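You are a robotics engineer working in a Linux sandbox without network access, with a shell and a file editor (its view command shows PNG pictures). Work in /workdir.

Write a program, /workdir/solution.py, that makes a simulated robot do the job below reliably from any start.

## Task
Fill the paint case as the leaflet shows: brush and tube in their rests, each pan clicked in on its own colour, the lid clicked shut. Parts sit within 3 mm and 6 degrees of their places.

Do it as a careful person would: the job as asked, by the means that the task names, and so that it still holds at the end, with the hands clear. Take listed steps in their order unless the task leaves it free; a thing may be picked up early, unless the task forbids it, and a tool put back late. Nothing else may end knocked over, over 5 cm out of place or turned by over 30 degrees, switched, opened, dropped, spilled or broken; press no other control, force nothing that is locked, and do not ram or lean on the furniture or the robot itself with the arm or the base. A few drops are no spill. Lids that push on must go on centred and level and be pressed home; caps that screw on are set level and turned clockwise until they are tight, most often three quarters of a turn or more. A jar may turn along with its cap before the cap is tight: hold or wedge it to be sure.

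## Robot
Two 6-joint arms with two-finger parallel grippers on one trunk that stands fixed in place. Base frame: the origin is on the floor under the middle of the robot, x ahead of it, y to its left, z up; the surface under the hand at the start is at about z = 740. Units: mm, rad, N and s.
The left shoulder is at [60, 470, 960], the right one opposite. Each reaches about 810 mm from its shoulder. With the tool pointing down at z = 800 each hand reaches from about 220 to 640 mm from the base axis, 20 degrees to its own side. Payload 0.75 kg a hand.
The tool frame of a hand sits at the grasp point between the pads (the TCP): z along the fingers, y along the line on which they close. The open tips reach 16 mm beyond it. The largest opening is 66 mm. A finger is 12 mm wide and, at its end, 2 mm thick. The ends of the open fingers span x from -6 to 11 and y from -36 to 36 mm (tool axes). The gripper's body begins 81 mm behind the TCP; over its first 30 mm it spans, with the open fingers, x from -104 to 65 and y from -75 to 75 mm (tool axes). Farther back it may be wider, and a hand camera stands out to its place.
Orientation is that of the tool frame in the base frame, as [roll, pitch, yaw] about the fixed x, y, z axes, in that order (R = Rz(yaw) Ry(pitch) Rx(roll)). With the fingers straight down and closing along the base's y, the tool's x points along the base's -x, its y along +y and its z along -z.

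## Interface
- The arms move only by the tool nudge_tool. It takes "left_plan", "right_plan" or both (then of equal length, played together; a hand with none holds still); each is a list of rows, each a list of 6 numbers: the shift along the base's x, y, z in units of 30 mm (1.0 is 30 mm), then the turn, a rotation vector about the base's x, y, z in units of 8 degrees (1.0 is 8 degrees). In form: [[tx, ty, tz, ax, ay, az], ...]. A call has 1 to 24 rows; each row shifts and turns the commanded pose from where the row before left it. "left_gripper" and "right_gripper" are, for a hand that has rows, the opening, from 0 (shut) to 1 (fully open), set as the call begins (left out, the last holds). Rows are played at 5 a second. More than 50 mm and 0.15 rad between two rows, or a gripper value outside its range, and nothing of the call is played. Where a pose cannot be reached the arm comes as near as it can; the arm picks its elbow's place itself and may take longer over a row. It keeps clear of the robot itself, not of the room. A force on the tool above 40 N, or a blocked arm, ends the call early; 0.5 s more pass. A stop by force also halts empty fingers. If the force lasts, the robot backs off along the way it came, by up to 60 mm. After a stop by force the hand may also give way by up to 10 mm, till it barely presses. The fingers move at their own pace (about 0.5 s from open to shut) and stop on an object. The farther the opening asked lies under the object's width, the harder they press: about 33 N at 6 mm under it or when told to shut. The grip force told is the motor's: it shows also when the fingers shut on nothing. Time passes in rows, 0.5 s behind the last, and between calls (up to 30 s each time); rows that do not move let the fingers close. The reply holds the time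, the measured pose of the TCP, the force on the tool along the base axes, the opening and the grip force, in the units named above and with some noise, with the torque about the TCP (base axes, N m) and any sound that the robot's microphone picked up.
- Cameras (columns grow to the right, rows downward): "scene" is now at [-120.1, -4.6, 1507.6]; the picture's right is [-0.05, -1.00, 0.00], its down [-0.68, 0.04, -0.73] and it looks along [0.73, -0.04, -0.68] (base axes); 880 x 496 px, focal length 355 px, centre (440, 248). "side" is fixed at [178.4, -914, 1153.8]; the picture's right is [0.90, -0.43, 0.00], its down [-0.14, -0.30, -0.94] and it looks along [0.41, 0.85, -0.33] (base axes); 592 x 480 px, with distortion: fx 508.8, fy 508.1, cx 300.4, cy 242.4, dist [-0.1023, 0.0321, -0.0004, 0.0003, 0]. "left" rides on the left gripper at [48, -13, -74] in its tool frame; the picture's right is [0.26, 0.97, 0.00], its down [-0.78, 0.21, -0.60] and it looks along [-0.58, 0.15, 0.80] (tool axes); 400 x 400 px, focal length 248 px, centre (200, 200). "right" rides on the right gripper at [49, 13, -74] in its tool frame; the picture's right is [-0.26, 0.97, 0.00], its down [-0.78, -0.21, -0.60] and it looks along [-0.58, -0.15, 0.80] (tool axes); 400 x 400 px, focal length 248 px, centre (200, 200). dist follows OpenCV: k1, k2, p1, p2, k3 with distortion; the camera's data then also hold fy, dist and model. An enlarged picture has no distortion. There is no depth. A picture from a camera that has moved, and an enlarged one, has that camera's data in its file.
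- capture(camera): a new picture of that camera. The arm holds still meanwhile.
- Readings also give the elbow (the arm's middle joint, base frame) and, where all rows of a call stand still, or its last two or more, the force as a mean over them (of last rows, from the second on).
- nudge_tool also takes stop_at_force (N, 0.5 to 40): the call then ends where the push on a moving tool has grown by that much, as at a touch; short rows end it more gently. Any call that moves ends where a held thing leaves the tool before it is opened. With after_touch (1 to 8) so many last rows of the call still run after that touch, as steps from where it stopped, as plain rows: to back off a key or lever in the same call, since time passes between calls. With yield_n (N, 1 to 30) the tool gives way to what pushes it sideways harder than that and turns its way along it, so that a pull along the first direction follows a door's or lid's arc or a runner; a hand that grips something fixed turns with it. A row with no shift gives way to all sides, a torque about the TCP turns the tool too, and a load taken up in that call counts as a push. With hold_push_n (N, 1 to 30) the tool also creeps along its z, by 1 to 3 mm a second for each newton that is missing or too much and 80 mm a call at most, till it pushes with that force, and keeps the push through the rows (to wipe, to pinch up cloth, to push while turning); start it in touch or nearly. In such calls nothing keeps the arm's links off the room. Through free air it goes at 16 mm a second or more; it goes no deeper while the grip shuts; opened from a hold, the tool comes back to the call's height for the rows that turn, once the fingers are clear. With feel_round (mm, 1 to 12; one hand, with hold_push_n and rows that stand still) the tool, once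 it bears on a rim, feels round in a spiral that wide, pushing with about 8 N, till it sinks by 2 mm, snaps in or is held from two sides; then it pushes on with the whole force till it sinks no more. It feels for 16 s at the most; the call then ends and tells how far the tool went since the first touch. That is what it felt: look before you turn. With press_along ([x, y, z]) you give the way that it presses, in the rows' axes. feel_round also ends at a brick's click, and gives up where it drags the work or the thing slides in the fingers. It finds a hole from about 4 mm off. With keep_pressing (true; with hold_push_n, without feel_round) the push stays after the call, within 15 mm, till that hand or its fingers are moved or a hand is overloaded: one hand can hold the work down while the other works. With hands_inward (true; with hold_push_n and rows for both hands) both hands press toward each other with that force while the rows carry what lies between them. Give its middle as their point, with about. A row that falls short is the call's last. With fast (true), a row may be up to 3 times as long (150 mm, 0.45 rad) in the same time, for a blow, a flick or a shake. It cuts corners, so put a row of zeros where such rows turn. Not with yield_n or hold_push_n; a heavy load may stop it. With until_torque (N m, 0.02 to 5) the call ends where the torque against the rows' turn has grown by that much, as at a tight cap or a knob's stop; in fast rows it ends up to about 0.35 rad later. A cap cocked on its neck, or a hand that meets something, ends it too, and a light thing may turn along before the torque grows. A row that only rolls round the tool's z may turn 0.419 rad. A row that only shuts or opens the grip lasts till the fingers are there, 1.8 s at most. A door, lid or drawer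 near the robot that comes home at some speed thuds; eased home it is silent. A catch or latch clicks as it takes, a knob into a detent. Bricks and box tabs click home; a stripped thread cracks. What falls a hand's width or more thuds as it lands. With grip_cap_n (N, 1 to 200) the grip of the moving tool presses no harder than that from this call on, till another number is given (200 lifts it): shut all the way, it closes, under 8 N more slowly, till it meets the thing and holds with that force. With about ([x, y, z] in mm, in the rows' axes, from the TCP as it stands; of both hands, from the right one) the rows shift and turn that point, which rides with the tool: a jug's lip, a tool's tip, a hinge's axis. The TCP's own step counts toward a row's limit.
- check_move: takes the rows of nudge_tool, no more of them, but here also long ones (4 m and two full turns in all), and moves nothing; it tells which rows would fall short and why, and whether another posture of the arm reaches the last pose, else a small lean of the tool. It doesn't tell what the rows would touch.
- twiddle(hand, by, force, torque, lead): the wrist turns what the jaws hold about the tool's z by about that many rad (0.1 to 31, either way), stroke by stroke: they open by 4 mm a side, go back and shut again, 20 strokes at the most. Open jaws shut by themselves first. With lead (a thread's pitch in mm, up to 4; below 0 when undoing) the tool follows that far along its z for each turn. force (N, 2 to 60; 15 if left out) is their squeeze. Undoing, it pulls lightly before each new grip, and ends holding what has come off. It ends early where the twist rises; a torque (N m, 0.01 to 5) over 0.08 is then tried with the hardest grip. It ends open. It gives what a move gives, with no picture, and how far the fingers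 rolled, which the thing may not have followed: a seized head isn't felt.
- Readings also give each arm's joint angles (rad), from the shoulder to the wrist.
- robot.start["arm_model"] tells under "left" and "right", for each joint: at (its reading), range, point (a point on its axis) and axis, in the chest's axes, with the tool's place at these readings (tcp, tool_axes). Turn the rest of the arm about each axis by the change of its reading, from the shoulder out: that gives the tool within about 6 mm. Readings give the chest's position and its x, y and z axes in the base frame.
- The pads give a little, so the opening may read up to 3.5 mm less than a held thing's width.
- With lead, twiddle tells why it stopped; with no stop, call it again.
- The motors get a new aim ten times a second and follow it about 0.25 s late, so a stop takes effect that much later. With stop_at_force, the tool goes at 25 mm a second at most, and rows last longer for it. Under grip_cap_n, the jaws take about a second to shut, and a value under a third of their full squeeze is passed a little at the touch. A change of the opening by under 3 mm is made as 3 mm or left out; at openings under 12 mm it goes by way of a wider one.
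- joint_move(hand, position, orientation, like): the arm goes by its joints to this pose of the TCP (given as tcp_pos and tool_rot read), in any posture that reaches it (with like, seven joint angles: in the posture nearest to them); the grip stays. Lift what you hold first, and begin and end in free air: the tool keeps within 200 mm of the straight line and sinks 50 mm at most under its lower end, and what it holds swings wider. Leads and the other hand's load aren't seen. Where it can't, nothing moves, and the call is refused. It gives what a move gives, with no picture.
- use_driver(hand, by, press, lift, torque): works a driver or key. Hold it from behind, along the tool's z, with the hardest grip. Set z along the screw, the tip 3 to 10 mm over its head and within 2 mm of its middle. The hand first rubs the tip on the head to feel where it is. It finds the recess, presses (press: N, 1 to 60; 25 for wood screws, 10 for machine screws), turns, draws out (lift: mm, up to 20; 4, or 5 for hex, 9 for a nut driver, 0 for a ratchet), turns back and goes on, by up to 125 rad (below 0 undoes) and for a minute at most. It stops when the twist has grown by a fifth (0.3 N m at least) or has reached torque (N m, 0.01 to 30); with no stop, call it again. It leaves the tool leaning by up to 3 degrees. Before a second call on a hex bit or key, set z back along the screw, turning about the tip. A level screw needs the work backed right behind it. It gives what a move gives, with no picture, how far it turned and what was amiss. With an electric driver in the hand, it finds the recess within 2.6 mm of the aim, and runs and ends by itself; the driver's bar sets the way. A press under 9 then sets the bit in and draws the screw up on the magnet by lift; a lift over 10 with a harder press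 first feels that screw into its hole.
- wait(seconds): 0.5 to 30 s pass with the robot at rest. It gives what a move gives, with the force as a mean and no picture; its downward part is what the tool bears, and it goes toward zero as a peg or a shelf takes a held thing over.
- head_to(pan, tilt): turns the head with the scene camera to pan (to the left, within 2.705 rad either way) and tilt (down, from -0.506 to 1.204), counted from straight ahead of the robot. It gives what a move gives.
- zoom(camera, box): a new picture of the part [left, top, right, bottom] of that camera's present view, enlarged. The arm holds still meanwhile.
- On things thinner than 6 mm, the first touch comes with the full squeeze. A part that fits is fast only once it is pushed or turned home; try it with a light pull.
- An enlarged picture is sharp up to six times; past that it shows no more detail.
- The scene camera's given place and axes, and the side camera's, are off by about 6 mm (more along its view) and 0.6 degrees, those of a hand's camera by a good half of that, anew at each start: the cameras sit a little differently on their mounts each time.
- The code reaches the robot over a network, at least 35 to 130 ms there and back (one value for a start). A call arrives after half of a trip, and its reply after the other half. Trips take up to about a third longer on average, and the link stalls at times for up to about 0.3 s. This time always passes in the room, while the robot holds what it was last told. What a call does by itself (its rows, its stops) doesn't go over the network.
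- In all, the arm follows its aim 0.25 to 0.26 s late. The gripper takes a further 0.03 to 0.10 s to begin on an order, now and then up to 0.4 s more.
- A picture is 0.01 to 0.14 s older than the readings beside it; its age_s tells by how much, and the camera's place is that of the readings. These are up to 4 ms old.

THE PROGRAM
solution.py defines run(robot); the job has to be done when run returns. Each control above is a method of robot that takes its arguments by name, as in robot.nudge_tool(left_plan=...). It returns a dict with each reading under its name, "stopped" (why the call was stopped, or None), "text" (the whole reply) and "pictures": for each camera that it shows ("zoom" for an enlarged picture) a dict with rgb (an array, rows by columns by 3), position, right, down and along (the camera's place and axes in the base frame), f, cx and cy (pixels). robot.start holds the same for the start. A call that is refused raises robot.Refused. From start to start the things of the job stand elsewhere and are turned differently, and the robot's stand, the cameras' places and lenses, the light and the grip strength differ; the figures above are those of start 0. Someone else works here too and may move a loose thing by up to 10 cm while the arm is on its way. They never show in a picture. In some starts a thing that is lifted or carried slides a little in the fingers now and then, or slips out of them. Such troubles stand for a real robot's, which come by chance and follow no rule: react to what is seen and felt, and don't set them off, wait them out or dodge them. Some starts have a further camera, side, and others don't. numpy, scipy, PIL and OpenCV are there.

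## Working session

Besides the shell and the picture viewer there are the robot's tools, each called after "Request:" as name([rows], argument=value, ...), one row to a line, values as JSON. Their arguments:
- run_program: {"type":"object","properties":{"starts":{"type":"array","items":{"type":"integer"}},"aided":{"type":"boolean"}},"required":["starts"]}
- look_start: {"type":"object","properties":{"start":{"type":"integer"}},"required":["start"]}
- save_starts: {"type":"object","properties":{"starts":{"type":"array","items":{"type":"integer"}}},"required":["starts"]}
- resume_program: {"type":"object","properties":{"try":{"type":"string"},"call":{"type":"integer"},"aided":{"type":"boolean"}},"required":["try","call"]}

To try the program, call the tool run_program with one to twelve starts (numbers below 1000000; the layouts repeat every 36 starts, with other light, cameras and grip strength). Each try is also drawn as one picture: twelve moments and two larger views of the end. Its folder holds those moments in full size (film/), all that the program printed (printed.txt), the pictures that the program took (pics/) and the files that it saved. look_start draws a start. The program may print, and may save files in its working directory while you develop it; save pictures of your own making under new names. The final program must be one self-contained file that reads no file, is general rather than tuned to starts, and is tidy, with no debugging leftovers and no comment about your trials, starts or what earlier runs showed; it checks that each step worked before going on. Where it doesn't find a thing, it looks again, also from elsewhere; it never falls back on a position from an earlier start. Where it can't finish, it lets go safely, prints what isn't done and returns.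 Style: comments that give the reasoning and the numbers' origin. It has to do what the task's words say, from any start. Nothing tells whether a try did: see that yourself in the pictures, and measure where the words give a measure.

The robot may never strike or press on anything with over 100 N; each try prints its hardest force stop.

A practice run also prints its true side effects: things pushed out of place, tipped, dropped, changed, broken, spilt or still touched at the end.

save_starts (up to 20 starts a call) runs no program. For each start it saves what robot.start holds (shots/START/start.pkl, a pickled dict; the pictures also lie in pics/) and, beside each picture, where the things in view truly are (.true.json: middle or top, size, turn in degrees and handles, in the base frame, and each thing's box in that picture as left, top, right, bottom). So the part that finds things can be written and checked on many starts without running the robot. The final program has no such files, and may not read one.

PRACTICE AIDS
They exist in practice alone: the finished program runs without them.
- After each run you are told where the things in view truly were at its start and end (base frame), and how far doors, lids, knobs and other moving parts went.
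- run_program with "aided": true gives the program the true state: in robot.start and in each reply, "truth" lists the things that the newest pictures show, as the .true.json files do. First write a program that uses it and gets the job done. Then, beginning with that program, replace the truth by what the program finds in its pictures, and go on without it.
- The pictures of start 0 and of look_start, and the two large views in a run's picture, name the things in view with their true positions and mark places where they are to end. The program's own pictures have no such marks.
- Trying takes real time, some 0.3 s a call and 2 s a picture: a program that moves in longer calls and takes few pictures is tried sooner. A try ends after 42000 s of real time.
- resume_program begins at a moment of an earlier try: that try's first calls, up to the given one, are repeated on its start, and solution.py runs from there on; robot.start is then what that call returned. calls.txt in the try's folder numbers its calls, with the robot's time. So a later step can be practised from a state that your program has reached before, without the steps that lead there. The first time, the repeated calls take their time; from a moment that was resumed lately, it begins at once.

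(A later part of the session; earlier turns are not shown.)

```bash
cd /workdir && cat dev/p1_arm.py
```

```text
from collections import namedtuple

import cv2
import numpy as np
from scipy.optimize import least_squares
from scipy.spatial.transform import Rotation


class Trouble(Exception):
    """A step did not go as planned; the job looks again and retries."""


# ---------------------------------------------------------------- geometry

def turn(vector):
    return cv2.Rodrigues(np.asarray(vector, float))[0]


def turn_vector(matrix):
    return Rotation.from_matrix(matrix).as_rotvec()


def about_x(a):
    return np.array([[1, 0, 0], [0, np.cos(a), -np.sin(a)], [0, np.sin(a), np.cos(a)]])


def about_y(a):
    return np.array([[np.cos(a), 0, np.sin(a)], [0, 1, 0], [-np.sin(a), 0, np.cos(a)]])


def about_z(a):
    return np.array([[np.cos(a), -np.sin(a), 0], [np.sin(a), np.cos(a), 0], [0, 0, 1]])


def frame(position=(0, 0, 0), axes=np.eye(3)):
    pose = np.eye(4)
    pose[:3, :3], pose[:3, 3] = axes, position
    return pose


def flat(x, y, z, yaw=0.0):
    return frame((x, y, z), about_z(yaw))


def offset(six):
    """The pose of a shift (first three numbers) and a rotation vector (last three)."""
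    return frame(six[:3], turn(six[3:]))


def difference(pose, other):
    """The six numbers for which pose @ offset(six) is other."""
    between = inverse(pose) @ other
    return np.r_[between[:3, 3], turn_vector(between[:3, :3])]


def inverse(pose):
    return frame(-pose[:3, 3] @ pose[:3, :3], pose[:3, :3].T)


def apply(pose, points):
    return points @ pose[:3, :3].T + pose[:3, 3]


def raised(pose, by):
    return frame((0, 0, by)) @ pose


def yaw_of(pose):
    return np.arctan2(pose[1, 0], pose[0, 0])


def wrap(angle):
    return (angle + np.pi) % (2 * np.pi) - np.pi


def leaning(azimuth, lean, spin=0.0):
    """Tool axes with the fingers leaning from straight down toward an azimuth."""
    return about_z(azimuth) @ about_y(np.pi - lean) @ about_z(spin)


norm, rad = np.linalg.norm, np.radians


# ---------------------------------------------------------------- the arms

# The middle of the fingers' ends in the tool frame. All hand poses below refer to this point.
TIP = frame((3.6, 0, 16.75))
FULL_OPENING = 66.0
# The fingertips travel at this height, well over the lid's handle at 781.
SAFE_HEIGHT = 830.0

# The soft joints, shoulder to wrist, measured with the hand 540 mm out: how far the command has
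# to lead a joint to carry the arm's weight (SAG) and to beat its friction (PLAY), in rad, and
# how stiff the joint is, in N mm per rad.
SAG = np.array([0, -20, -8, 0, -2, 0]) * 1e-3
PLAY = np.array([2, 15, 8.5, 3.5, 4.5, 1.5]) * 1e-3
STIFFNESS = np.array([200, 300, 230, 60, 80, 40]) * 1e3


class Arm:
    """One arm in closed form, with its soft joints made to arrive where they are sent.

    Joint angles are as read, with the waist and the two rolls counted the left arm's way.
    `errors` is what the true angles have on top; the calibration finds it.
    """

    def __init__(self, robot, side):
        self.robot, self.side = robot, side
        model = robot.start["arm_model"][side]
        points = np.array(model["point"])
        upper = points[3] - points[1]
        self.shoulder = points[1] + robot.start["chest position"]
        self.lengths = norm([upper, points[5] - points[3], model["tcp"] - points[5]], axis=1)
        self.crank = np.arctan2(np.cross((0, 0, 1), upper) @ model["axis"][1], upper[2]) - model["at"][1]
        self.limits = np.array(model["range"])[[0, 1, 3, 4, 5, 6]]
        self.errors = np.zeros(6)
        self.trim = np.zeros(6)
        self.command, self.aim, self.parked = None, None, False
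        self.take(robot.start)

    # -- kinematics

    def forward(self, q):
        waist = about_z(-q[0])
        forearm = waist @ about_y(q[1] + q[2])
        tool = forearm @ about_z(-q[3]) @ about_y(q[4]) @ about_z(-q[5])
        upper = waist @ about_y(q[1] + self.crank)
        return frame(self.shoulder + self.lengths @ [upper[:, 2], forearm[:, 2], tool[:, 2]], tool)

    def backward(self, tool):
        a, b, c = self.lengths
        wrist = tool[:3, 3] - c * tool[:3, 2] - self.shoulder
        d = norm(wrist)
        slope = np.arccos(wrist[2] / d)
        upper = slope - np.arccos(min(1, (a * a + d * d - b * b) / (2 * a * d)))
        forearm = slope + np.arccos(min(1, (b * b + d * d - a * a) / (2 * b * d)))
        waist = -np.arctan2(wrist[1], wrist[0])
        rest = (about_z(-waist) @ about_y(forearm)).T @ tool[:3, :3]
        return np.array([waist, upper - self.crank, forearm - upper + self.crank,
                         -np.arctan2(rest[1, 2], rest[0, 2]), np.arccos(rest[2, 2]),
                         -np.arctan2(rest[2, 1], -rest[2, 0])])

    def hand_at(self, q):
        return self.forward(q + self.errors) @ TIP

    def joints_for(self, hand):
        return self.backward(hand @ inverse(TIP)) - self.errors

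    def room(self, q):
        """How far (rad) a posture is from the joints' limits, a straight elbow and a straight wrist."""
        return min(*(q - self.limits[:, 0]), *(self.limits[:, 1] - q), q[2] - self.crank - 0.25, q[4] - 0.2)

    def levers(self, q):
        """The fingertips' shift for each joint's turn, mm per rad, one row a joint."""
        here = self.hand_at(q)[:3, 3]
        return np.array([self.hand_at(q + step)[:3, 3] - here for step in np.eye(6) * 1e-5]) * 1e5

    def bearing(self, point):
        return np.arctan2(point[1] - self.shoulder[1], point[0] - self.shoulder[0])

    # -- readings

    def take(self, reply):
        self.reply = reply
        axes = Rotation.from_euler("xyz", reply[self.side + "_tool_rot"]).as_matrix()
        self.q = self.backward(frame(reply[self.side + "_tcp_pos"], axes))
        self.width = reply[self.side + "_width"]
        self.force = np.array(reply.get(self.side + "_mean force", reply[self.side + "_ft_force"]))

    @property
    def hand(self):
        return self.hand_at(self.q)

    # -- moving

    def lead(self, q, heading=0):
        """The joint command that holds the arm at q, or drives it there with the joints' heading."""
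        load = np.ones(6)
        load[1] = norm(self.forward(q)[:2, 3] - self.shoulder[:2]) / 540
        return q + self.trim + SAG * load + heading * PLAY * (0.25 + 0.75 * load)

    def send(self, commands, **options):
        """Play joint commands as rows, and return the replies' text."""
        rows = []
        for q in commands:
            goal = self.forward(q)
            shift = goal[:3, 3] - self.command[:3, 3]
            swing = turn_vector(goal[:3, :3] @ self.command[:3, :3].T)
            parts = int(max(norm(shift) / 48, norm(swing) / 0.14)) + 1
            rows += [(np.r_[shift / 30, swing / rad(8)] / parts).round(7).tolist()] * parts
            self.command, self.aim = goal, q
        text = ""
        for first in range(0, len(rows), 24):
            self.take(self.robot.nudge_tool(**{self.side + "_plan": rows[first:first + 24]}, **options))
            text += self.reply["text"]
            if self.reply["stopped"]:
                self.command, self.aim = self.forward(self.q), self.q
                raise Trouble(f"the {self.side} arm stopped: {self.reply['stopped']}")
        return text

    def follow(self, path, opening=None):
        """Drive the joints along a path and leave them in the middle of their play, where they don't creep."""
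        commands, heading, last = [], np.zeros(6), self.q
        for q in path:
            heading = np.where(abs(q - last) > 1e-5, np.sign(q - last), heading)
            commands.append(self.lead(q, heading))
            last = q
        options = {} if opening is None else {self.side + "_gripper": opening / FULL_OPENING}
        self.send(commands + [commands[-1], self.lead(last)], **options)
        # Half of each miss is noise, the other half is worth keeping.
        self.trim += 0.5 * np.clip(last - self.q, -0.012, 0.012)

    def line(self, start, goal, steps=None):
        """Joint angles along a straight line on which a level load stays level; None if there is none."""
        change = goal[:3, :3] @ start[:3, :3].T
        twist = np.arctan2(change[1, 0] - change[0, 1], change[0, 0] + change[1, 1])
        swing = turn_vector(about_z(-twist) @ change)
        shift = goal[:3, 3] - start[:3, 3]
        for yaw in (twist, twist - np.copysign(2 * np.pi, twist)):
            count = steps or int(max(norm(shift) / 20, (abs(yaw) + norm(swing)) / 0.08)) + 3
            path = np.array([self.joints_for(frame(start[:3, 3] + t * shift,
                                                   about_z(t * yaw) @ turn(t * swing) @ start[:3, :3]))
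                             for t in eased(count)])
            if abs(np.diff(path, axis=0)).max() < 1.5 and min(map(self.room, path[1:])) > 0:
                return path[1:]
        return None

    def go(self, *hands, opening=None):
        """Straight lines through the given hand poses."""
        paths = [self.line(start, goal) for start, goal in zip((self.hand,) + hands, hands)]
        if any(path is None for path in paths):
            raise Trouble(f"the {self.side} arm has no straight way there")
        self.follow(np.vstack(paths), opening)

    def settle(self, hand, within):
        """Correct what a move has left over, and return the distance that remains."""
        for _ in range(3):
            if norm(self.hand[:3, 3] - hand[:3, 3]) > within:
                self.follow([self.joints_for(hand)])
        return norm(self.hand[:3, 3] - hand[:3, 3])

    def swing(self, hand, opening=None):
        """Take the empty hand to a pose by the joints, up and over everything on the table."""
        stops = [raised(pose, max(0, SAFE_HEIGHT - pose[2, 3])) for pose in (self.hand, hand)] + [hand]
        path = [self.q]
        for stop in stops:
            change = self.joints_for(stop) - path[-1]
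            count = max(norm(stop[:3, 3] - self.hand_at(path[-1])[:3, 3]) / 26, abs(change).max() / 0.1)
            if count > 0.01:
                path += list(path[-1] + eased(int(count) + 3)[1:, None] * change)
        self.follow(path, opening)
        self.parked = False

    def grip(self, opening, force=200):
        """Move the fingers alone."""
        self.send([self.aim] * 3, **{self.side + "_gripper": opening / FULL_OPENING}, grip_cap_n=force)

    def pushing(self, hand, force):
        """The command that presses straight down at a hand pose: each joint's torque over its stiffness."""
        q = self.joints_for(hand)
        give = self.levers(q) @ (0, 0, -force) / STIFFNESS
        return self.lead(q, np.tanh(give / 0.01)) + give

    def park(self):
        """Out of the scene camera's view. This is an absolute move, so the command is known after it."""
        if self.parked:
            return
        if self.command is not None:
            self.swing(raised(self.hand, max(0, 900 - self.hand[2, 3])))
        side = np.sign(self.shoulder[1])
        tool = frame((250, 450 * side, 1020), leaning(0, 0))
        self.aim = self.backward(tool)
        like = np.insert(self.aim * (side, 1, 1, side, 1, side), 2, 0)
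        self.take(self.robot.joint_move(hand=self.side, position=tool[:3, 3].tolist(),
                                        orientation=[np.pi, 0, np.pi], like=like.tolist()))
        self.command, self.parked = tool, True


def eased(count):
    return (1 - np.cos(np.arange(count + 1) / count * np.pi)) / 2
```

```bash
cd /workdir && cat dev/p2_vision.py
```

```text
# ---------------------------------------------------------------- the things

TABLE = 740.0

# Colours as shares of the table's colour in the same picture, which cancels light and camera.
COLOURS = {
    "yellow": (1.31, 1.10, 0.25), "orange": (1.31, 0.66, 0.28), "red": (1.12, 0.32, 0.30),
    "pink": (1.29, 0.56, 0.96), "purple": (0.62, 0.38, 0.87), "blue": (0.31, 0.45, 0.98),
    "teal": (0.27, 0.80, 0.83), "green": (0.34, 0.79, 0.42), "brown": (0.65, 0.43, 0.32),
    "black": (0.28, 0.27, 0.28), "grey": (0.72, 0.69, 0.72), "white": (1.30, 1.24, 1.22),
    "tray": (0.84, 0.94, 1.05), "navy": (0.28, 0.44, 0.75), "band": (0.24, 0.39, 0.40),
    "bristle": (1.28, 1.10, 0.87),
}

# The case's frame lies in the middle of its floor, x along the rows. The leaflet's view from above:
ROWS = {36: ("yellow", "orange", "red", "pink", "purple", "blue"),
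        -36: ("teal", "green", "brown", "black", "grey", "white")}
WELLS = {colour: (38 * (i - 2.5), y) for y, row in ROWS.items() for i, colour in enumerate(row)}
CASE_FLOOR, TRAY_FLOOR = TABLE + 5, TABLE + 4
FILLED = -1


def drum(radius, *heights):
    a = np.arange(48) * np.pi / 24
    return np.vstack([np.c_[radius * np.cos(a), radius * np.sin(a), np.full(48, z)] for z in heights])


def rod(*sections):
    """A body of revolution along x, from (x, radius) pairs."""
    return np.vstack([drum(radius, x) for x, radius in sections])[:, [2, 0, 1]]


def box(xs, ys, zs):
    return np.array([(x, y, z) for x in xs for y in ys for z in zs], float)


def finger(opening, side, lengths):
    """A finger's four corners at these distances from its end, in the hand's frame."""
    end = box((-4.8, 4.8), (0, 2), (0,))
    slopes = np.array([(-0.354, 0.097, -1), (-0.354, 0.403, -1), (0.212, 0.097, -1), (0.212, 0.403, -1)])
    return (np.vstack([end + length * slopes for length in lengths]) + (0, opening / 2, 0)) * (1, side, 1)


class Thing:
    """Something on the table, with its last known pose.

    parts are what the cameras go by: convex bodies as (corner points, colour). solids are what the
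    hand must miss: (corner points, wall thickness or FILLED). level is the height of the thing's
    frame where it lies at first.
    """

    def __init__(self, name, parts, level=0.0, solids=(), pose=None):
        self.name, self.parts, self.level, self.solids, self.pose = name, parts, level, solids, pose

    def probes(self):
        """Points that must show a part's colour (weight above 0), and points round it that must not."""
        points, colours, weights = [], [], []
        a = np.arange(12) * np.pi / 6
        around = np.c_[np.cos(a), np.sin(a), 0 * a]
        around /= abs(around).max(1, keepdims=True)
        for corners, colour in self.parts:
            middle, half = (corners.max(0) + corners.min(0)) / 2, np.ptp(corners, axis=0) / 2
            spokes = corners[np.linspace(0, len(corners), 8, endpoint=False).astype(int)] - middle
            points += [middle + spokes * np.maximum(0.8, 1 - 3 / (half + 1e-9)), middle + 0.3 * spokes[::2],
                       middle + around * (half + half[2] + 3)]
            colours += [COLOURS[colour]] * 24
            weights += [1] * 12 + [-1] * 12
        return np.vstack(points), np.array(colours), np.array(weights) * 2 / len(weights)


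PAN_TOP = drum(14, 7)
PAN_BODY = np.vstack([drum(14.75, -6.7, 6), PAN_TOP])
TUBE = [(rod((-33, 6.85), (-12, 6.85)), "white"), (rod((-12, 6.85), (7.7, 6.85)), "band"),
        (rod((7.7, 6.85), (20.5, 6.85), (23, 5.8)), "white"), (rod((23, 6), (33, 6)), "black")]
BRUSH = [(rod((-42, 4.8), (0, 5), (30, 4.8), (55, 4.1), (73, 3.2), (76, 1)), "green"),
         (rod((-76, 2), (-66, 4.5), (-59, 4.5)), "bristle")]
HANDLE = [(np.vstack([box(*(np.outer((32, 6.5, 7.5) - cut, (-1, 1)))) for cut in 1 - np.eye(3)]) + (0, 0, 29.5),
           "navy")]


# The plates across the middle of the case, as x: (half length, height): two rests for the brush,
# a divider, two rests for the tube.
PLATES = {-73: (8.5, 7.5), -4.5: (8.5, 7.5), 44.5: (9, 9.5), 70: (10.5, 9.5), 96: (10.5, 9.5)}
FOOTPRINT = box((-128, 128), (-67, 67), (0,))
CASE_SOLIDS = ([(FOOTPRINT, FILLED), (box((-123, 123), (-62, 62), (5,)), 2)]
               + [(drum(16.4, 4.5) + (x, y, 0), 2) for x, y in WELLS.values()]
               + [(box((x - 1, x + 1), (-half, half), (top,)), FILLED) for x, (half, top) in PLATES.items()])
TRAY_SOLIDS = [(box((-144, 144), (-140, 140), (0,)), FILLED), (box((-141, 141), (-137, 137), (10,)), 5)]
TRAY_RESTS = [(box((95, 115), (y - 3, y + 3), (10,)), FILLED) for y in (82, 13, -71.5, -97.5)]


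def case_parts(seated=()):
    """The dots, or the pans that cover them. White on the white floor has no edge to go by."""
    return [((PAN_TOP + (0, 0, 7) if colour in seated else drum(10, 0)) + (x, y, 0), colour)
            for colour, (x, y) in WELLS.items() if colour != "white"]


class Piece(Thing):
    """A thing that goes into the case.

    seat is its place in the case's frame, width what the fingers close on, grasps are hand poses
    in its own frame, and turns are the rotations that leave it looking the same.
    """

    def __init__(self, name, parts, level, seat, width, grasps, turns, solids=()):
        super().__init__(name, parts, level, solids)
        self.seat, self.width, self.grasps = frame(seat), width, grasps
        self.turns = [frame(axes=axes) for axes in turns]
        self.seated = False


def pinch(point, lean, past, azimuth=0.0):
    """The hand with its pads on a point and its fingertips `past` beyond it, closing level."""
    return frame(point, leaning(azimuth, lean)) @ frame((0, 0, past))


LEANS = rad([-10, 0, 8, 15, 20, 25, 30, 35, 40])


def pan(colour):
    # The fingers' lowest corner (they are 9.6 mm wide) stays 8 mm under the top, above the well's ring.
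    grasps = [pinch((0, 0, -1 + 3.5 * np.cos(lean) + 4.8 * abs(np.sin(lean))), lean, 3.5) for lean in LEANS]
    return Piece(colour, [(PAN_TOP, colour), (PAN_BODY, colour)], TRAY_FLOOR + 7, (*WELLS[colour], 7), 30,
                 grasps, [about_z(a) for a in rad(np.arange(0, 360, 10))])


def stick(name, parts, level, x, width):
    grasps = [pinch((0, 0, 0), lean, 3, end) for lean in LEANS for end in (0, np.pi)]
    return Piece(name, parts, level, (x, 0, 10), width, grasps, [about_x(a) for a in rad(np.arange(-40, 41, 5))])


def all_pieces():
    """In the leaflet's order. Within one of its steps the order is free, and keeps each arm at work longer."""
    order = "red yellow orange blue purple pink green teal brown grey white black"
    lid = Piece("lid", HANDLE, TRAY_FLOOR, (0, 0, 0), 13, [pinch((0, 0, 31), lean, 4) for lean in LEANS[:6]],
                [about_z(0), about_z(np.pi)], [(FOOTPRINT + (0, 0, 22), FILLED)])
    return ([stick("tube", TUBE, TRAY_FLOOR + 8.5, 83.3, 14), stick("brush", BRUSH, TRAY_FLOOR + 10, -39, 10)]
            + [pan(colour) for colour in order.split()] + [lid])


# ---------------------------------------------------------------- seeing

class View:
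    """A picture and the pose of its camera (axes: right, down, along)."""

    def __init__(self, rgb, f, centre, pose):
        self.rgb, self.f, self.centre, self.pose = rgb.astype(np.float32), f, np.array(centre), pose
        self.white = np.median(self.rgb[:len(rgb) // 3], axis=(0, 1))

    def project(self, points):
        local = apply(inverse(self.pose), points)
        return self.centre + self.f * local[..., :2] / np.maximum(local[..., 2:], 1)

    def on_level(self, pixels, z):
        rays = np.c_[(pixels - self.centre) / self.f, np.ones(len(pixels))] @ self.pose[:3, :3].T
        return self.pose[:3, 3] + rays * ((z - self.pose[2, 3]) / np.minimum(rays[:, 2], -1e-3))[:, None]

    def at(self, pixels):
        """The colours at these pixels (rows by columns by 2), NaN where nothing is to be seen."""
        return cv2.remap(self.rgb, (pixels - 0.5).astype(np.float32), None, cv2.INTER_LINEAR,
                         borderValue=(np.nan,) * 3)

    def hide(self, points):
        """Blank out what a convex body covers."""
        hull = cv2.convexHull(self.project(points).astype(np.int32))
        cv2.fillConvexPoly(self.rgb, hull, (np.nan,) * 3)

    def likeness(self, seen, colour):
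        """From 0 to 1. Shade changes brightness a lot and hue little, least of all that of greys."""
        wanted = np.log(np.minimum(colour, 255 / self.white) + 0.08).astype(np.float32)
        ratio = np.log(seen / self.white + 0.08) - wanted
        brightness = ratio.mean(-1)
        hue = (ratio ** 2).sum(-1) - 3 * brightness ** 2
        return np.exp(-0.5 * (hue / (0.06 + 0.28 * wanted.std(-1)) ** 2 + (brightness / 0.3) ** 2))

    def scores(self, thing, poses):
        """How well the thing's colours fit at each pose; what is out of sight counts as a poor fit."""
        points, colours, weights = thing.probes()
        placed = (poses[:, :3, :3] @ points.T + poses[:, :3, 3:]).transpose(0, 2, 1)
        alike = self.likeness(self.at(self.project(placed)), colours)
        return np.where(np.isnan(alike), np.where(weights > 0, 0.3, 0.1), alike) @ weights

    def anneal(self, thing, poses, shift, yaw):
        """Scatter the best poses in the thing's own plane, ever more finely, and return the winner."""
        random = np.random.default_rng(0)
        for scale in 1, 0.5, 0.25, 0.12:
            best = poses[np.argsort(-self.scores(thing, poses))[:12]]
            x, y, a = random.normal(size=(3, 480)) * scale * np.array([[shift], [shift], [yaw]])
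            poses = np.vstack([best, np.resize(best, (480, 4, 4)) @ flats(x, y, 0, a)])
        scores = self.scores(thing, poses)
        return poses[scores.argmax()], scores.max()

    def search(self, thing, allowed):
        """The thing's best level pose among the allowed places on the table, and its score."""
        random = np.random.default_rng(0)
        pixels = np.mgrid[:self.rgb.shape[1]:3, :self.rgb.shape[0]:3].reshape(2, -1).T
        pixels = pixels[allowed(self.on_level(pixels, thing.level))]
        poses = []
        for corners, colour in thing.parts:
            # Each part is tried where its colour shows, with the thing turned any way about it.
            odds = np.nan_to_num(self.likeness(self.rgb[pixels[:, 1], pixels[:, 0]], COLOURS[colour])) ** 2
            odds = odds.astype(float) + 1e-9
            chosen = random.choice(pixels, 8000 // len(thing.parts), p=odds / odds.sum())
            x, y, _ = self.on_level(chosen + 0.5, thing.level + corners[:, 2].mean()).T
            poses.append(flats(x, y, thing.level, random.uniform(-np.pi, np.pi, len(x)))
                         @ flat(*-corners[:, :2].mean(0), 0))
        return self.anneal(thing, np.vstack(poses), 5, 0.08)

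    def trays(self):
        """The two trays: large patches that are bluer than the table (blue over red is 1.25 times its)."""
        spots = np.stack(np.mgrid[200:800:2, -700:700:2, TABLE + 12:TABLE + 13], -1)[:, :, 0]
        colours = np.nan_to_num(self.at(self.project(spots))) / self.white
        blue = (colours[..., 2] > 1.12 * colours[..., 0]).astype(np.uint8)
        patches = cv2.findContours(cv2.morphologyEx(blue, cv2.MORPH_OPEN, np.ones((5, 5))),
                                   cv2.RETR_EXTERNAL, cv2.CHAIN_APPROX_NONE)[0]
        trays = []
        for patch in sorted(patches, key=cv2.contourArea)[-2:]:
            (x, y), _, angle = cv2.minAreaRect(spots[patch[:, 0, 1], patch[:, 0, 0], :2].astype(np.float32))
            # The near wall's outside shows too, and draws the middle 4 mm toward the robot.
            pose = flat(x + 4, y, TRAY_FLOOR, wrap(4 * rad(angle)) / 4)
            trays.append(Thing("tray", [], solids=TRAY_SOLIDS + TRAY_RESTS * int(y > 0), pose=pose))
        return trays

    def outline(self, thing, pose):
        """Points along each part's outline, with their normals in the picture and the part's colour."""
        points, normals, colours = [], [], []
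        for corners, colour in thing.parts:
            pixels = self.project(apply(pose, corners)).astype(np.float32)
            order = cv2.convexHull(pixels, returnPoints=False)[:, 0]
            order = np.r_[order, order[0]]
            sides = np.diff(pixels[order], axis=0)
            run = np.r_[0, np.cumsum(norm(sides, axis=1))]
            marks = np.linspace(0, run[-1], int(np.clip(run[-1] / 4, 16, 160)), endpoint=False)
            side = sides[np.searchsorted(run, marks, "right") - 1]
            points.append(np.column_stack([np.interp(marks, run, axis) for axis in corners[order].T]))
            normals.append(side[:, ::-1] * (1, -1) / norm(side, axis=1, keepdims=True))
            colours += [COLOURS[colour]] * len(marks)
        return np.vstack(points), np.vstack(normals), np.array(colours)

    def edges(self, pixels, normals, colours, reach):
        """The edges along each normal: where they lie, and their merit (0 to 1, NaN if out of sight).

        An edge is a peak of change in linear light. It has merit if it stands out from the grain
        (about 4 % of the light) and has the part's colour on its inner side.
        """
        steps = np.arange(-int(2 * reach) - 4, int(2 * reach) + 5) / 2
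        profiles = self.at(pixels[:, None] + steps[:, None] * normals[:, None])
        light = (profiles / 255) ** 2.2
        steep = norm(light[:, 4:-2] + light[:, 5:-1] - light[:, 2:-4] - light[:, 1:-5], axis=2)
        before, top, after = steep[:, :-2], steep[:, 1:-1], steep[:, 2:]
        contrast = top / (light[:, 4:-4].sum(2) + 0.1)
        merit = contrast ** 2 / (contrast ** 2 + 0.12 ** 2) * ((top >= before) & (top > after))
        merit *= self.likeness(profiles[:, :-8], colours[:, None]) ** 0.4
        between = (after - before) / np.maximum(2 * top - before - after, 1e-6) / 4
        return steps[4:-4] + np.clip(np.nan_to_num(between), -0.25, 0.25), merit

    def fit(self, thing, pose, doubt, expected=None, reach=5):
        """Fit the outline, starting at a pose that is less than reach (mm) off.

        doubt says how far each of the six numbers may be from the expected pose. Each point is
        drawn to all the edges near it, and what counts as near shrinks step by step.
        """
        expected = pose if expected is None else expected
        change, prior = difference(expected, pose), 1 / np.square(doubt)
        start = np.clip(0.5 * reach * self.f / norm(pose[:3, 3] - self.pose[:3, 3]), 1, 12)
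        for width in np.geomspace(start, 0.6, 5):
            points, normals, colours = self.outline(thing, expected @ offset(change))

            def across(six):
                return (self.project(apply(expected @ offset(six), points)) * normals).sum(1)

            where, merit = self.edges(self.project(apply(expected @ offset(change), points)),
                                      normals, colours, 2.5 * width + 1)
            shown = ~np.isnan(merit[:, merit.shape[1] // 2])
            slopes = np.array([across(change + 1e-4 * step) - across(change) for step in np.eye(6)]).T * 1e4
            moved = np.zeros(6)
            for _ in range(4):
                gaps = where - (slopes @ moved)[:, None]
                pulls = np.nan_to_num(merit) * np.exp(-0.5 * (gaps / width) ** 2)
                support = pulls.sum(1)
                pulls /= support[:, None] + 0.15
                # Neighbouring points err alike, so each counts as if it were a pixel off.
                covariance = np.linalg.inv(slopes.T * pulls.sum(1) @ slopes + np.diag(prior))
                moved += covariance @ (slopes.T @ (pulls * gaps).sum(1) - prior * (change + moved))
            change = change + moved
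        good = (support > 0.2).sum()
        return Sighting(expected @ offset(change), covariance, good / max(shown.sum(), 1), good)

    def locate(self, thing, expected, doubt, shift, yaw):
        """Find a thing that is expected within about shift (mm) and yaw (rad): by colour, then by outline."""
        pose, _ = self.anneal(thing, expected[None], shift, yaw)
        starts = [pose @ flat(x, y, 0) for x, y in ((0, 0), (3, 0), (-3, 0), (0, 3), (0, -3))]
        return max((self.fit(thing, start, doubt, pose) for start in starts), key=lambda seen: seen.count)


# A fitted pose, its covariance, and the share and number of outline points that lie on an edge.
Sighting = namedtuple("Sighting", "pose covariance share count")


def flats(x, y, z, yaw):
    poses = np.tile(np.eye(4), (len(x), 1, 1))
    poses[:, 0, 3], poses[:, 1, 3], poses[:, 2, 3] = x, y, z
    poses[:, 0, 0] = poses[:, 1, 1] = np.cos(yaw)
    poses[:, 0, 1], poses[:, 1, 0] = -np.sin(yaw), np.sin(yaw)
    return poses


def camera_pose(picture):
    axes = np.column_stack([picture["right"], picture["down"], picture["along"]])
    return frame(picture["position"], Rotation.from_matrix(axes).as_matrix())


def mosaic(pictures):
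    """Enlarged pictures of one camera, left to right, as one view."""
    first, last = pictures[0], pictures[-1]
    height, width = first["rgb"].shape[:2]
    canvas = np.zeros((height, int(first["cx"] + width - last["cx"]) - 4, 3), np.uint8)
    for picture in pictures:
        scale = first["f"] / picture["f"]
        shift = [first[c] - 0.5 - scale * (picture[c] - 0.5) for c in ("cx", "cy")]
        cv2.warpAffine(picture["rgb"], np.c_[scale * np.eye(2), shift], canvas.shape[1::-1], canvas,
                       borderMode=cv2.BORDER_TRANSPARENT)
    return View(canvas, first["f"], (first["cx"], first["cy"]), camera_pose(first))
```

```bash
cd /workdir && cat dev/p3_eye.py dev/p4_plan.py
```

```text
# ---------------------------------------------------------------- the hand cameras

class Eye:
    """The camera on one hand. Its pose comes from the corrected joints and the measured mount."""

    def __init__(self, arm):
        self.arm = arm
        self.told = inverse(arm.forward(arm.q)) @ camera_pose(arm.robot.start["pictures"][arm.side])
        self.mount = inverse(TIP) @ self.told
        self.fingers = None

    def view(self, picture, scene):
        """A picture as a view, in the colours of the scene camera's view of the same table."""
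        self.arm.q = self.arm.backward(camera_pose(picture) @ inverse(self.told))
        view = View(picture["rgb"], picture["f"], (picture["cx"], picture["cy"]), self.arm.hand @ self.mount)
        pixels = np.mgrid[4:400:8, 4:110:8].reshape(2, -1).T
        spots = view.on_level(pixels, TABLE)[None]
        ratios = (view.at(pixels[None]) * scene.white / (scene.at(scene.project(spots)) + 1))[0]
        ratios = ratios[~np.isnan(ratios[:, 0]) & on_table(spots[0])]
        if len(ratios) > 50:
            view.white = np.median(ratios, axis=0)
        return view

    def look(self, scene):
        """A new view without the fingers, which hide much of it and are as dark as the black pan."""
        view = self.view(self.arm.robot.capture(camera=self.arm.side)["pictures"][self.arm.side], scene)
        for side in 1, -1:
            view.hide(apply(self.arm.hand, finger(self.arm.width - 1, side, (-0.5, 75))))
        return view

    def find_fingers(self, pictures):
        """The camera sits some millimetres off its told place: the open fingers' outline says how.

        The fingers are dark and stand still, so the brightest of several pictures shows them best.
        """
        first = pictures[0]
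        view = View(np.max([picture["rgb"] for picture in pictures], axis=0), first["f"],
                    (first["cx"], first["cy"]), self.mount)
        view.rgb = np.repeat(view.rgb.max(2, keepdims=True), 3, axis=2)
        view.white = np.full(3, 200.0)
        fingers = Thing("fingers", [(finger(FULL_OPENING, side, (0, 25)), "black") for side in (1, -1)])
        doubt = (3, 3, 5, 0.005, 0.005, 0.005)
        guesses = [frame(shift) for shift in box((-5, 0, 5), (-4, 0, 4), (0,))]
        sightings = [view.fit(fingers, guess, doubt, np.eye(4), 6) for guess in guesses]
        best = max(sightings, key=lambda sighting: sighting.count)
        self.fingers = best._replace(pose=inverse(self.mount) @ best.pose)
        self.mount = inverse(self.fingers.pose)


def on_table(points):
    """The part of the table between the robot's plate and the leaflet, where the job's things can be."""
    return (points[..., 0] > 220) & (points[..., 0] < 725) & (abs(points[..., 1]) < 600)


def weighed(covariance, miss):
    return np.linalg.solve(np.linalg.cholesky(covariance), miss)


def calibrate(eyes, sightings, places):
    """Find the joints' errors and the cameras' mounts from sightings of the case.

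    A sighting is (eye, joint angles, index of the case's place, the case as the camera saw it).
    places are (x, y, yaw) by the scene camera. Returns the places as fitted, and the worst miss.
    """
    # What the readings' steps of 1.5 mrad and the arm's flexing add to a sighting's own doubt.
    floor = np.diag(np.square([0.4, 0.4, 0.4, 0.002, 0.002, 0.002]))
    first = 12 * len(eyes)

    def misses(x):
        rows = [((x[first:].reshape(-1, 3) - places) / (12, 12, 0.02)).ravel()]
        for eye, (errors, slip) in zip(eyes, x[:first].reshape(-1, 2, 6)):
            eye.arm.errors, eye.mount = errors, inverse(eye.fingers.pose @ offset(slip))
            rows += [errors / (0.02, 0.02, 0.02, 0.05, 0.03, 0.04), weighed(eye.fingers.covariance, slip)]
        for eye, q, index, seen in sightings:
            x_, y_, yaw = x[first:].reshape(-1, 3)[index]
            expected = inverse(eye.arm.hand_at(q) @ eye.mount) @ flat(x_, y_, CASE_FLOOR, yaw)
            rows.append(weighed(seen.covariance + floor, difference(seen.pose, expected)))
        return np.concatenate(rows)

    x = least_squares(misses, np.r_[np.zeros(first), np.ravel(places)], x_scale="jac").x
    worst = abs(misses(x)[-6 * len(sightings):]).max()
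    return [flat(x_, y_, CASE_FLOOR, yaw) for x_, y_, yaw in x[first:].reshape(-1, 3)], worst


# ---------------------------------------------------------------- planning

class Ground:
    """The height of everything on the table, on a grid of 1 mm."""

    CORNER, SIZE = np.array([100, -700]), np.array([750, 1400])
    RADII = (1, 2, 3, 4, 6)

    def __init__(self, things, taken=None):
        """`taken` is the thing to be gripped, whose own parts are no obstacle."""
        # The robot's plate with a margin, and the space that the leaflet leans into.
        solids = [(box((100, 195), (-700, 700), (850,)), FILLED), (box((775, 850), (-230, 230), (1000,)), FILLED)]
        for thing in things:
            parts = [] if thing is taken else [(corners, FILLED) for corners, _ in thing.parts]
            if thing.pose is not None:
                solids += [(apply(thing.pose, corners), wall) for corners, wall in [*thing.solids, *parts]]
        self.heights = np.full(self.SIZE, TABLE, np.float32)
        for corners, wall in sorted(solids, key=lambda solid: solid[0][:, 2].max()):
            hull = cv2.convexHull(np.column_stack(self.cells(corners)[::-1]))
            cv2.drawContours(self.heights, [hull], 0, corners[:, 2].max(), wall)
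        self.grown = [cv2.dilate(self.heights, cv2.getStructuringElement(cv2.MORPH_ELLIPSE, (2 * r + 1,) * 2))
                      for r in self.RADII]
        self.free = cv2.distanceTransform((self.heights == TABLE).astype(np.uint8), cv2.DIST_L2, 5)

    def cells(self, points):
        cells = np.clip(np.rint(points[..., :2] - self.CORNER), 0, self.SIZE - 1).astype(np.int32)
        return cells[..., 0], cells[..., 1]

    def clearance(self, points):
        """About how far the nearest of these points is from anything, downward or sideways."""
        cells, z = self.cells(points), points[:, 2]
        beside = [max(r, (z - grown[cells]).min()) for r, grown in zip(self.RADII, self.grown)]
        return min((z - self.heights[cells]).min(), *beside)


def hand_points(opening):
    """Points on the fingers, on the camera's front, on the gripper's body and on the wrist."""
    fingers = np.vstack([finger(opening, side, (0, 2, 4, 7, 10, 14, 19, 25, 35, 50, 70)) for side in (1, -1)])
    return np.vstack([fingers, (fingers + fingers[np.arange(len(fingers)) ^ 2]) / 2,
                      box((61,), (-25, 0, 25), (-80,)), box(np.linspace(-107, 61, 9), np.linspace(-75, 75, 9), (-98,)),
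                      box((-45, 45), (-45, 45), (-150, -217))])


def strain(arm, hand, ground, points, spare=0.02):
    """How awkward a hand pose is: 0 is upright and free, infinite is out of reach or in collision.

    spare is the room (rad) that the joints need beyond the pose.
    """
    q = arm.joints_for(hand)
    room = arm.room(q) - spare
    if not room > 0:
        return np.inf
    gap = ground.clearance(apply(hand, points))
    if gap < 0.3:
        return np.inf
    lean = np.arccos(np.clip(-hand[2, 2], -1, 1))
    return ((max(0, 0.1 - room) / 0.06) ** 2 + max(0, 4 - gap) ** 2 + (lean / 0.4) ** 2
            + 0.5 * q[3] ** 2 + 0.15 * q[5] ** 2)


# Pressing with 30 N takes a command 0.06 rad beyond the shoulder's pose.
PRESS_ROOM = 0.07
# How much wider than a thing the fingers come down, and how much they open to let it go.
WIDE, LOOSE = 11, 7


def ranked(arm, piece, pose, grasp, ground, opening, spare):
    """The ways to hold a piece at a pose with a grasp, best first, as (strain, hand pose)."""
    points = hand_points(opening)
    hands = [pose @ same @ grasp for same in piece.turns]
    ways = [(strain(arm, hand, ground, points, spare), hand) for hand in hands]
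    return sorted((way for way in ways if way[0] < np.inf), key=lambda way: way[0])


def plan_transfer(arm, piece, target, ground, spare=PRESS_ROOM):
    """The best (strain, grasp, hand pose at the piece) that also serves at the target."""
    best = (np.inf, None, None)
    for grasp in piece.grasps:
        takes = ranked(arm, piece, piece.pose, grasp, ground, piece.width + WIDE, 0.02)
        if takes and takes[0][0] < best[0]:
            puts = ranked(arm, piece, target, grasp, ground, piece.width + LOOSE, spare)
            if puts and takes[0][0] + puts[0][0] < best[0]:
                best = (takes[0][0] + puts[0][0], grasp, takes[0][1])
    return best


def awkwardness(places, loads):
    """How badly each of these poses of the case suits the loads, which are (arm, piece).

    Upright fingers reach 600 mm from the shoulder; pans may go in leaning, the others hardly.
    Nearer than x = 300 the leaning wrist comes close to the robot's plate.
    """
    total = np.zeros(len(places))
    for arm, piece in loads:
        spots = (places @ piece.seat)[:, :2, 3]
        beyond = norm(spots - arm.shoulder[:2], axis=1) - 600
        total += np.maximum(0, beyond / 40 if piece.name in WELLS else (beyond + 45) / 25) ** 2
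        total += np.maximum(0, (300 - spots[:, 0]) / 15) ** 2
    return total


def plan_slide(arms, case, loads, others):
    """Where to drag the case next: (arm, grip in the case's frame, goal), or None if it stands well."""
    x, y, a = np.mgrid[280:600:12, -150:151:12, -90:91:10].reshape(3, -1)
    here = np.r_[case.pose[:2, 3], yaw_of(case.pose)]
    steps = np.c_[x, y, here[2] + rad(a)] - here
    effort = norm(steps * (1, 1, 100), axis=1) / 300
    gains = awkwardness(case.pose[None], loads) - effort - awkwardness(flats(x, y, 0, here[2] + rad(a)), loads)
    # The edge of the case keeps 14 mm from everything, or what it has now.
    corners = FOOTPRINT[[0, 1, 3, 2, 0]]
    edge = np.vstack([np.linspace(p, q, 20) for p, q in zip(corners, corners[1:])])
    floor, ground = Ground(others), Ground(others + [case])
    needed = np.clip(floor.free[floor.cells(apply(case.pose, edge))].min() - 1, 1, 14)
    points = hand_points(14)
    grips = [(arm, pinch((plate, 0, 4 + 4.8 * abs(np.sin(lean))), lean, 2, side), abs(plate) / 50 + (plate != 44.5))
             for arm in arms for plate in PLATES for lean in LEANS for side in (np.pi / 2, -np.pi / 2)]
    grips = [(strain(arm, case.pose @ grip, ground, points) + extra, arm, grip) for arm, grip, extra in grips]
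    grips = sorted((grip for grip in grips if grip[0] < np.inf), key=lambda grip: grip[0])[:12]
    for index in np.argsort(-gains)[:(gains > 1.5).sum()]:
        x, y, yaw = (here + np.linspace(0, 1, 25)[:, None] * steps[index]).T
        way = flats(x, y, case.pose[2, 3], yaw)
        if floor.free[floor.cells((way[:, :3, :3] @ edge.T + way[:, :3, 3:]).transpose(0, 2, 1))].min() < needed:
            continue
        for _, arm, grip in grips:
            if all(strain(arm, pose @ grip, floor, points) < 12 for pose in way[::-4]):
                path = np.array([arm.joints_for(pose @ grip) for pose in way])
                if abs(np.diff(path, axis=0)).max() < 0.5:
                    return arm, grip, way[-1]
    return None
```

```bash
cd /workdir && cat dev/p5_job.py
```

```text
# ---------------------------------------------------------------- the job

# How far the six numbers of a pose may be off: for a thing lying level at a known height, for one
# whose height only the calibrated arm tells, and for one that has been between the fingers a while.
LEVEL = (10, 10, 0.1, 0.001, 0.001, 0.2)
LYING = (10, 10, 1.0, 0.004, 0.004, 0.2)
HELD = (3, 0.5, 2, 0.01, 0.03, 0.01)

# Loads travel this far above where they lay: over the other things, and little height to fall from.
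LIFT = 32.0


def backed(hand, by):
    return hand @ frame((0, 0, -by))


class Job:
    def __init__(self, robot):
        self.robot = robot
        self.arms = [Arm(robot, side) for side in ("left", "right")]
        self.eyes = {arm: Eye(arm) for arm in self.arms}
        self.case = Thing("case", case_parts(), CASE_FLOOR, CASE_SOLIDS)
        self.pieces = all_pieces()
        self.trays = []
        self.scene, self.boxes, self.scene_error = None, None, np.eye(4)
        self.sightings, self.places = [], []

    def things(self):
        return self.trays + self.pieces + [self.case]

    def use(self, arm):
        """One arm works at a time, the other waits out of its way."""
        for other in self.arms:
            if other is not arm:
                other.park()

    def look(self, arm):
        return self.eyes[arm].look(self.scene)

    # -- finding things

    def survey(self):
        """Look at the whole table, in two enlarged halves, and find the case and all that is loose."""
        self.use(None)
        if self.boxes is None:
            self.robot.head_to(pan=0, tilt=0.8)
            view = mosaic([self.robot.capture(camera="scene")["pictures"]["scene"]])
            bottom, top = view.project(np.array([(215, 0, TABLE), (790, 0, TABLE + 40)]))[:, 1]
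            width = (bottom - top) * 880 / 496
            self.boxes = [[int(left), int(top), int(left + width), int(bottom)]
                          for left in (view.centre[0] - width + 4, view.centre[0] - 4)]
        self.scene = scene = mosaic([self.robot.zoom(camera="scene", box=box)["pictures"]["zoom"]
                                     for box in self.boxes])
        scene.pose = self.scene_error @ scene.pose
        spots = np.stack(np.mgrid[240:700:10, -450:450:10, TABLE:TABLE + 1], -1)[:, :, 0]
        scene.white = np.nanmedian(scene.at(scene.project(spots)), axis=(0, 1))
        self.trays = scene.trays()
        self.case.pose = self.spot(self.case, on_table)
        if self.case.pose is None:
            raise Trouble("the case is not to be seen")

        def outside(points):
            return on_table(points) & (abs(apply(inverse(self.case.pose), points)[:, :2]) > (128, 67)).any(1)

        for piece in self.pieces:
            piece.pose = self.case.pose @ piece.seat if piece.seated else self.spot(piece, outside)

    def spot(self, thing, allowed):
        pose, score = self.scene.search(thing, allowed)
        seen = self.scene.fit(thing, pose, LEVEL)
        return seen.pose if score > 0.3 and seen.share > 0.45 else None

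    def calibrate(self):
        """Both hands look at the case from several sides, which shows their joints' errors."""
        by_scene = inverse(self.scene_error) @ self.case.pose
        self.places.append((*by_scene[:2, 3], yaw_of(by_scene)))
        for arm in self.arms:
            self.use(arm)
            for distance, lean, spin, aside in (200, 5, 0, 0), (150, 25, 60, 15), (170, 15, -60, -15):
                arm.swing(self.viewpoint(arm, distance, lean, spin, aside))
                view = self.look(arm)
                pose, _ = view.search(self.case, lambda points: norm(points - self.case.pose[:3, 3], axis=1) < 190)
                seen = view.fit(self.case, pose, (30, 30, 15, 0.1, 0.1, 0.1), reach=8)
                if seen.share < 0.7 or seen.count < 60:
                    raise Trouble("a hand's camera does not find the case")
                self.sightings.append((self.eyes[arm], arm.q, len(self.places) - 1,
                                       seen._replace(pose=inverse(view.pose) @ seen.pose)))
                fitted, worst = calibrate(list(self.eyes.values()), self.sightings, self.places)
                self.case.pose = fitted[-1]
        self.shift_loose(self.case.pose @ inverse(self.scene_error @ by_scene))
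        self.scene_error = self.case.pose @ inverse(by_scene)

    def viewpoint(self, arm, distance, lean, spin, aside):
        """A hand pose that shows the case above the fingers; it leans more where reach is short."""
        middle = self.case.pose[:3, 3]
        for more in range(0, 50, 3):
            axes = leaning(arm.bearing(middle) + rad(aside), rad(lean + more), rad(spin))
            hand = frame(middle, axes) @ frame((0.2 * distance - 25, 0, -distance - more))
            if arm.room(arm.joints_for(hand)) > 0.05 and hand[2, 3] > SAFE_HEIGHT:
                return hand
        raise Trouble("the case is too far away to look at")

    def shift_loose(self, change):
        for thing in self.trays + self.pieces:
            if thing.pose is not None and not getattr(thing, "seated", False):
                thing.pose = change @ thing.pose

    def track_case(self, view):
        seen = view.locate(self.case, self.case.pose, LYING, 4, 0.02)
        if seen.share < 0.5 or seen.count < 25:
            raise Trouble("the case is not where it was")
        self.case.pose = seen.pose
        for piece in self.pieces:
            if piece.seated:
                piece.pose = seen.pose @ piece.seat

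    # -- the case

    def loads(self):
        return [(min(self.arms, key=lambda arm: norm(arm.shoulder - piece.pose[:3, 3])), piece)
                for piece in self.pieces if not piece.seated and piece.pose is not None]

    def bring_case(self):
        """Drag the case by one of its plates to where both arms reach all its wells."""
        for _ in range(3):
            plan = plan_slide(self.arms, self.case, self.loads(),
                              self.trays + [piece for piece in self.pieces if not piece.seated])
            if plan is None:
                return
            arm, grip, goal = plan
            self.use(arm)
            arm.swing(backed(self.case.pose @ grip, 50), FULL_OPENING)
            self.track_case(self.look(arm))
            self.approach(arm, self.case.pose @ grip, 14)
            arm.grip(0)
            if not 0.8 < arm.width < 6:
                raise Trouble("the fingers missed the case's plate")
            start = self.case.pose
            steps = int(max(norm(goal[:3, 3] - start[:3, 3]) / 10, abs(difference(start, goal)[5]) / 0.05)) + 4
            arm.follow([arm.joints_for(frame(t * (goal[:3, 3] - start[:3, 3])) @ start
                                       @ flat(0, 0, 1, t * difference(start, goal)[5]) @ grip)
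                        for t in eased(steps)])
            self.case.pose = goal
            self.let_go(arm, 14)
            self.track_case(self.look(arm))

    # -- pieces

    def approach(self, arm, hand, opening):
        """Come in along the fingers, with a stop short of the thing to take out the last error."""
        arm.go(backed(hand, 16), opening=opening)
        arm.settle(backed(hand, 16), 1.2)
        arm.go(hand)
        if arm.settle(hand, 1.0) > 3:
            raise Trouble("something is in the fingers' way")

    def let_go(self, arm, opening):
        arm.grip(opening)
        arm.go(backed(arm.hand, 50))

    def pick(self, arm, piece, target):
        """Look at the piece from near, and grip it. Returns its pose in the hand."""
        _, grasp, hand = plan_transfer(arm, piece, target, Ground(self.things(), piece))
        arm.swing(backed(hand, 50), piece.width + 30)
        seen = self.look(arm).locate(piece, piece.pose, LYING[:2] + (2,) + LYING[3:], 8, 0.05)
        if seen.share < 0.5:
            raise Trouble(f"the {piece.name} is not where it was")
        self.shift_loose(frame(seen.pose[:3, 3] - piece.pose[:3, 3]) @ flat(0, 0, piece.pose[2, 3] - seen.pose[2, 3]))
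        piece.pose = flat(*seen.pose[:3, 3], yaw_of(seen.pose if piece.name not in WELLS else piece.pose))
        _, grasp, hand = plan_transfer(arm, piece, target, Ground(self.things(), piece))
        self.approach(arm, hand, piece.width + WIDE)
        arm.grip(0, 14 if piece.name in ("tube", "brush") else 200)
        if abs(arm.width - piece.width + 1.5) > 3:
            raise Trouble(f"the fingers missed the {piece.name}")
        miss = apply(inverse(arm.hand), hand[:3, 3]) * (1, 0, 1)
        return frame(miss) @ inverse(grasp)

    def carry(self, arm, piece, held, target):
        """Take the piece over its target. Returns the turn of the piece that the arm has chosen."""
        up = raised(arm.hand, LIFT)
        for _, hand in ranked(arm, piece, target, inverse(held), Ground(self.things(), piece),
                              piece.width + LOOSE, PRESS_ROOM):
            if arm.line(up, raised(hand, LIFT - 6)) is not None:
                arm.go(up, raised(hand, LIFT - 6))
                return inverse(target) @ hand @ held
        raise Trouble(f"there is no way to carry the {piece.name}")

    def put_in(self, piece):
        ground = Ground(self.things(), piece)
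        arm = min(self.arms, key=lambda arm: plan_transfer(arm, piece, self.case.pose @ piece.seat, ground)[0])
        self.use(arm)
        held = self.pick(arm, piece, self.case.pose @ piece.seat)
        same = self.carry(arm, piece, held, self.case.pose @ piece.seat)
        view = self.look(arm)
        seen = view.locate(piece, arm.hand @ held, HELD, 1.5, 0.005)
        held = inverse(arm.hand) @ seen.pose
        for corners, _ in piece.parts:
            view.hide(apply(seen.pose, corners))
        self.track_case(view)
        hand = self.case.pose @ piece.seat @ same @ inverse(held)
        arm.go(raised(hand, 8))
        arm.settle(raised(hand, 8), 0.5)
        self.seat(arm, piece, hand)
        piece.seated, piece.pose = True, self.case.pose @ piece.seat
        self.case.parts = case_parts([piece.name for piece in self.pieces if piece.seated])
        self.let_go(arm, piece.width + LOOSE)

    def seat(self, arm, piece, hand):
        arm.go(hand)
        if piece.name in ("tube", "brush"):
            return
        for force in 4, 8, 12, 16, 20, 25, 30:
            if "click" in arm.send([arm.pushing(hand, force)] * 2):
                break
        arm.follow([arm.q])

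    def run(self):
        self.survey()
        for arm, eye in self.eyes.items():
            eye.find_fingers([self.robot.start["pictures"][arm.side],
                              self.robot.capture(camera=arm.side)["pictures"][arm.side]])
        self.calibrate()
        self.bring_case()
        self.survey()
        self.calibrate()
        for piece in self.pieces:
            self.put_in(piece)
        self.use(None)


def run(robot):
    Job(robot).run()
```

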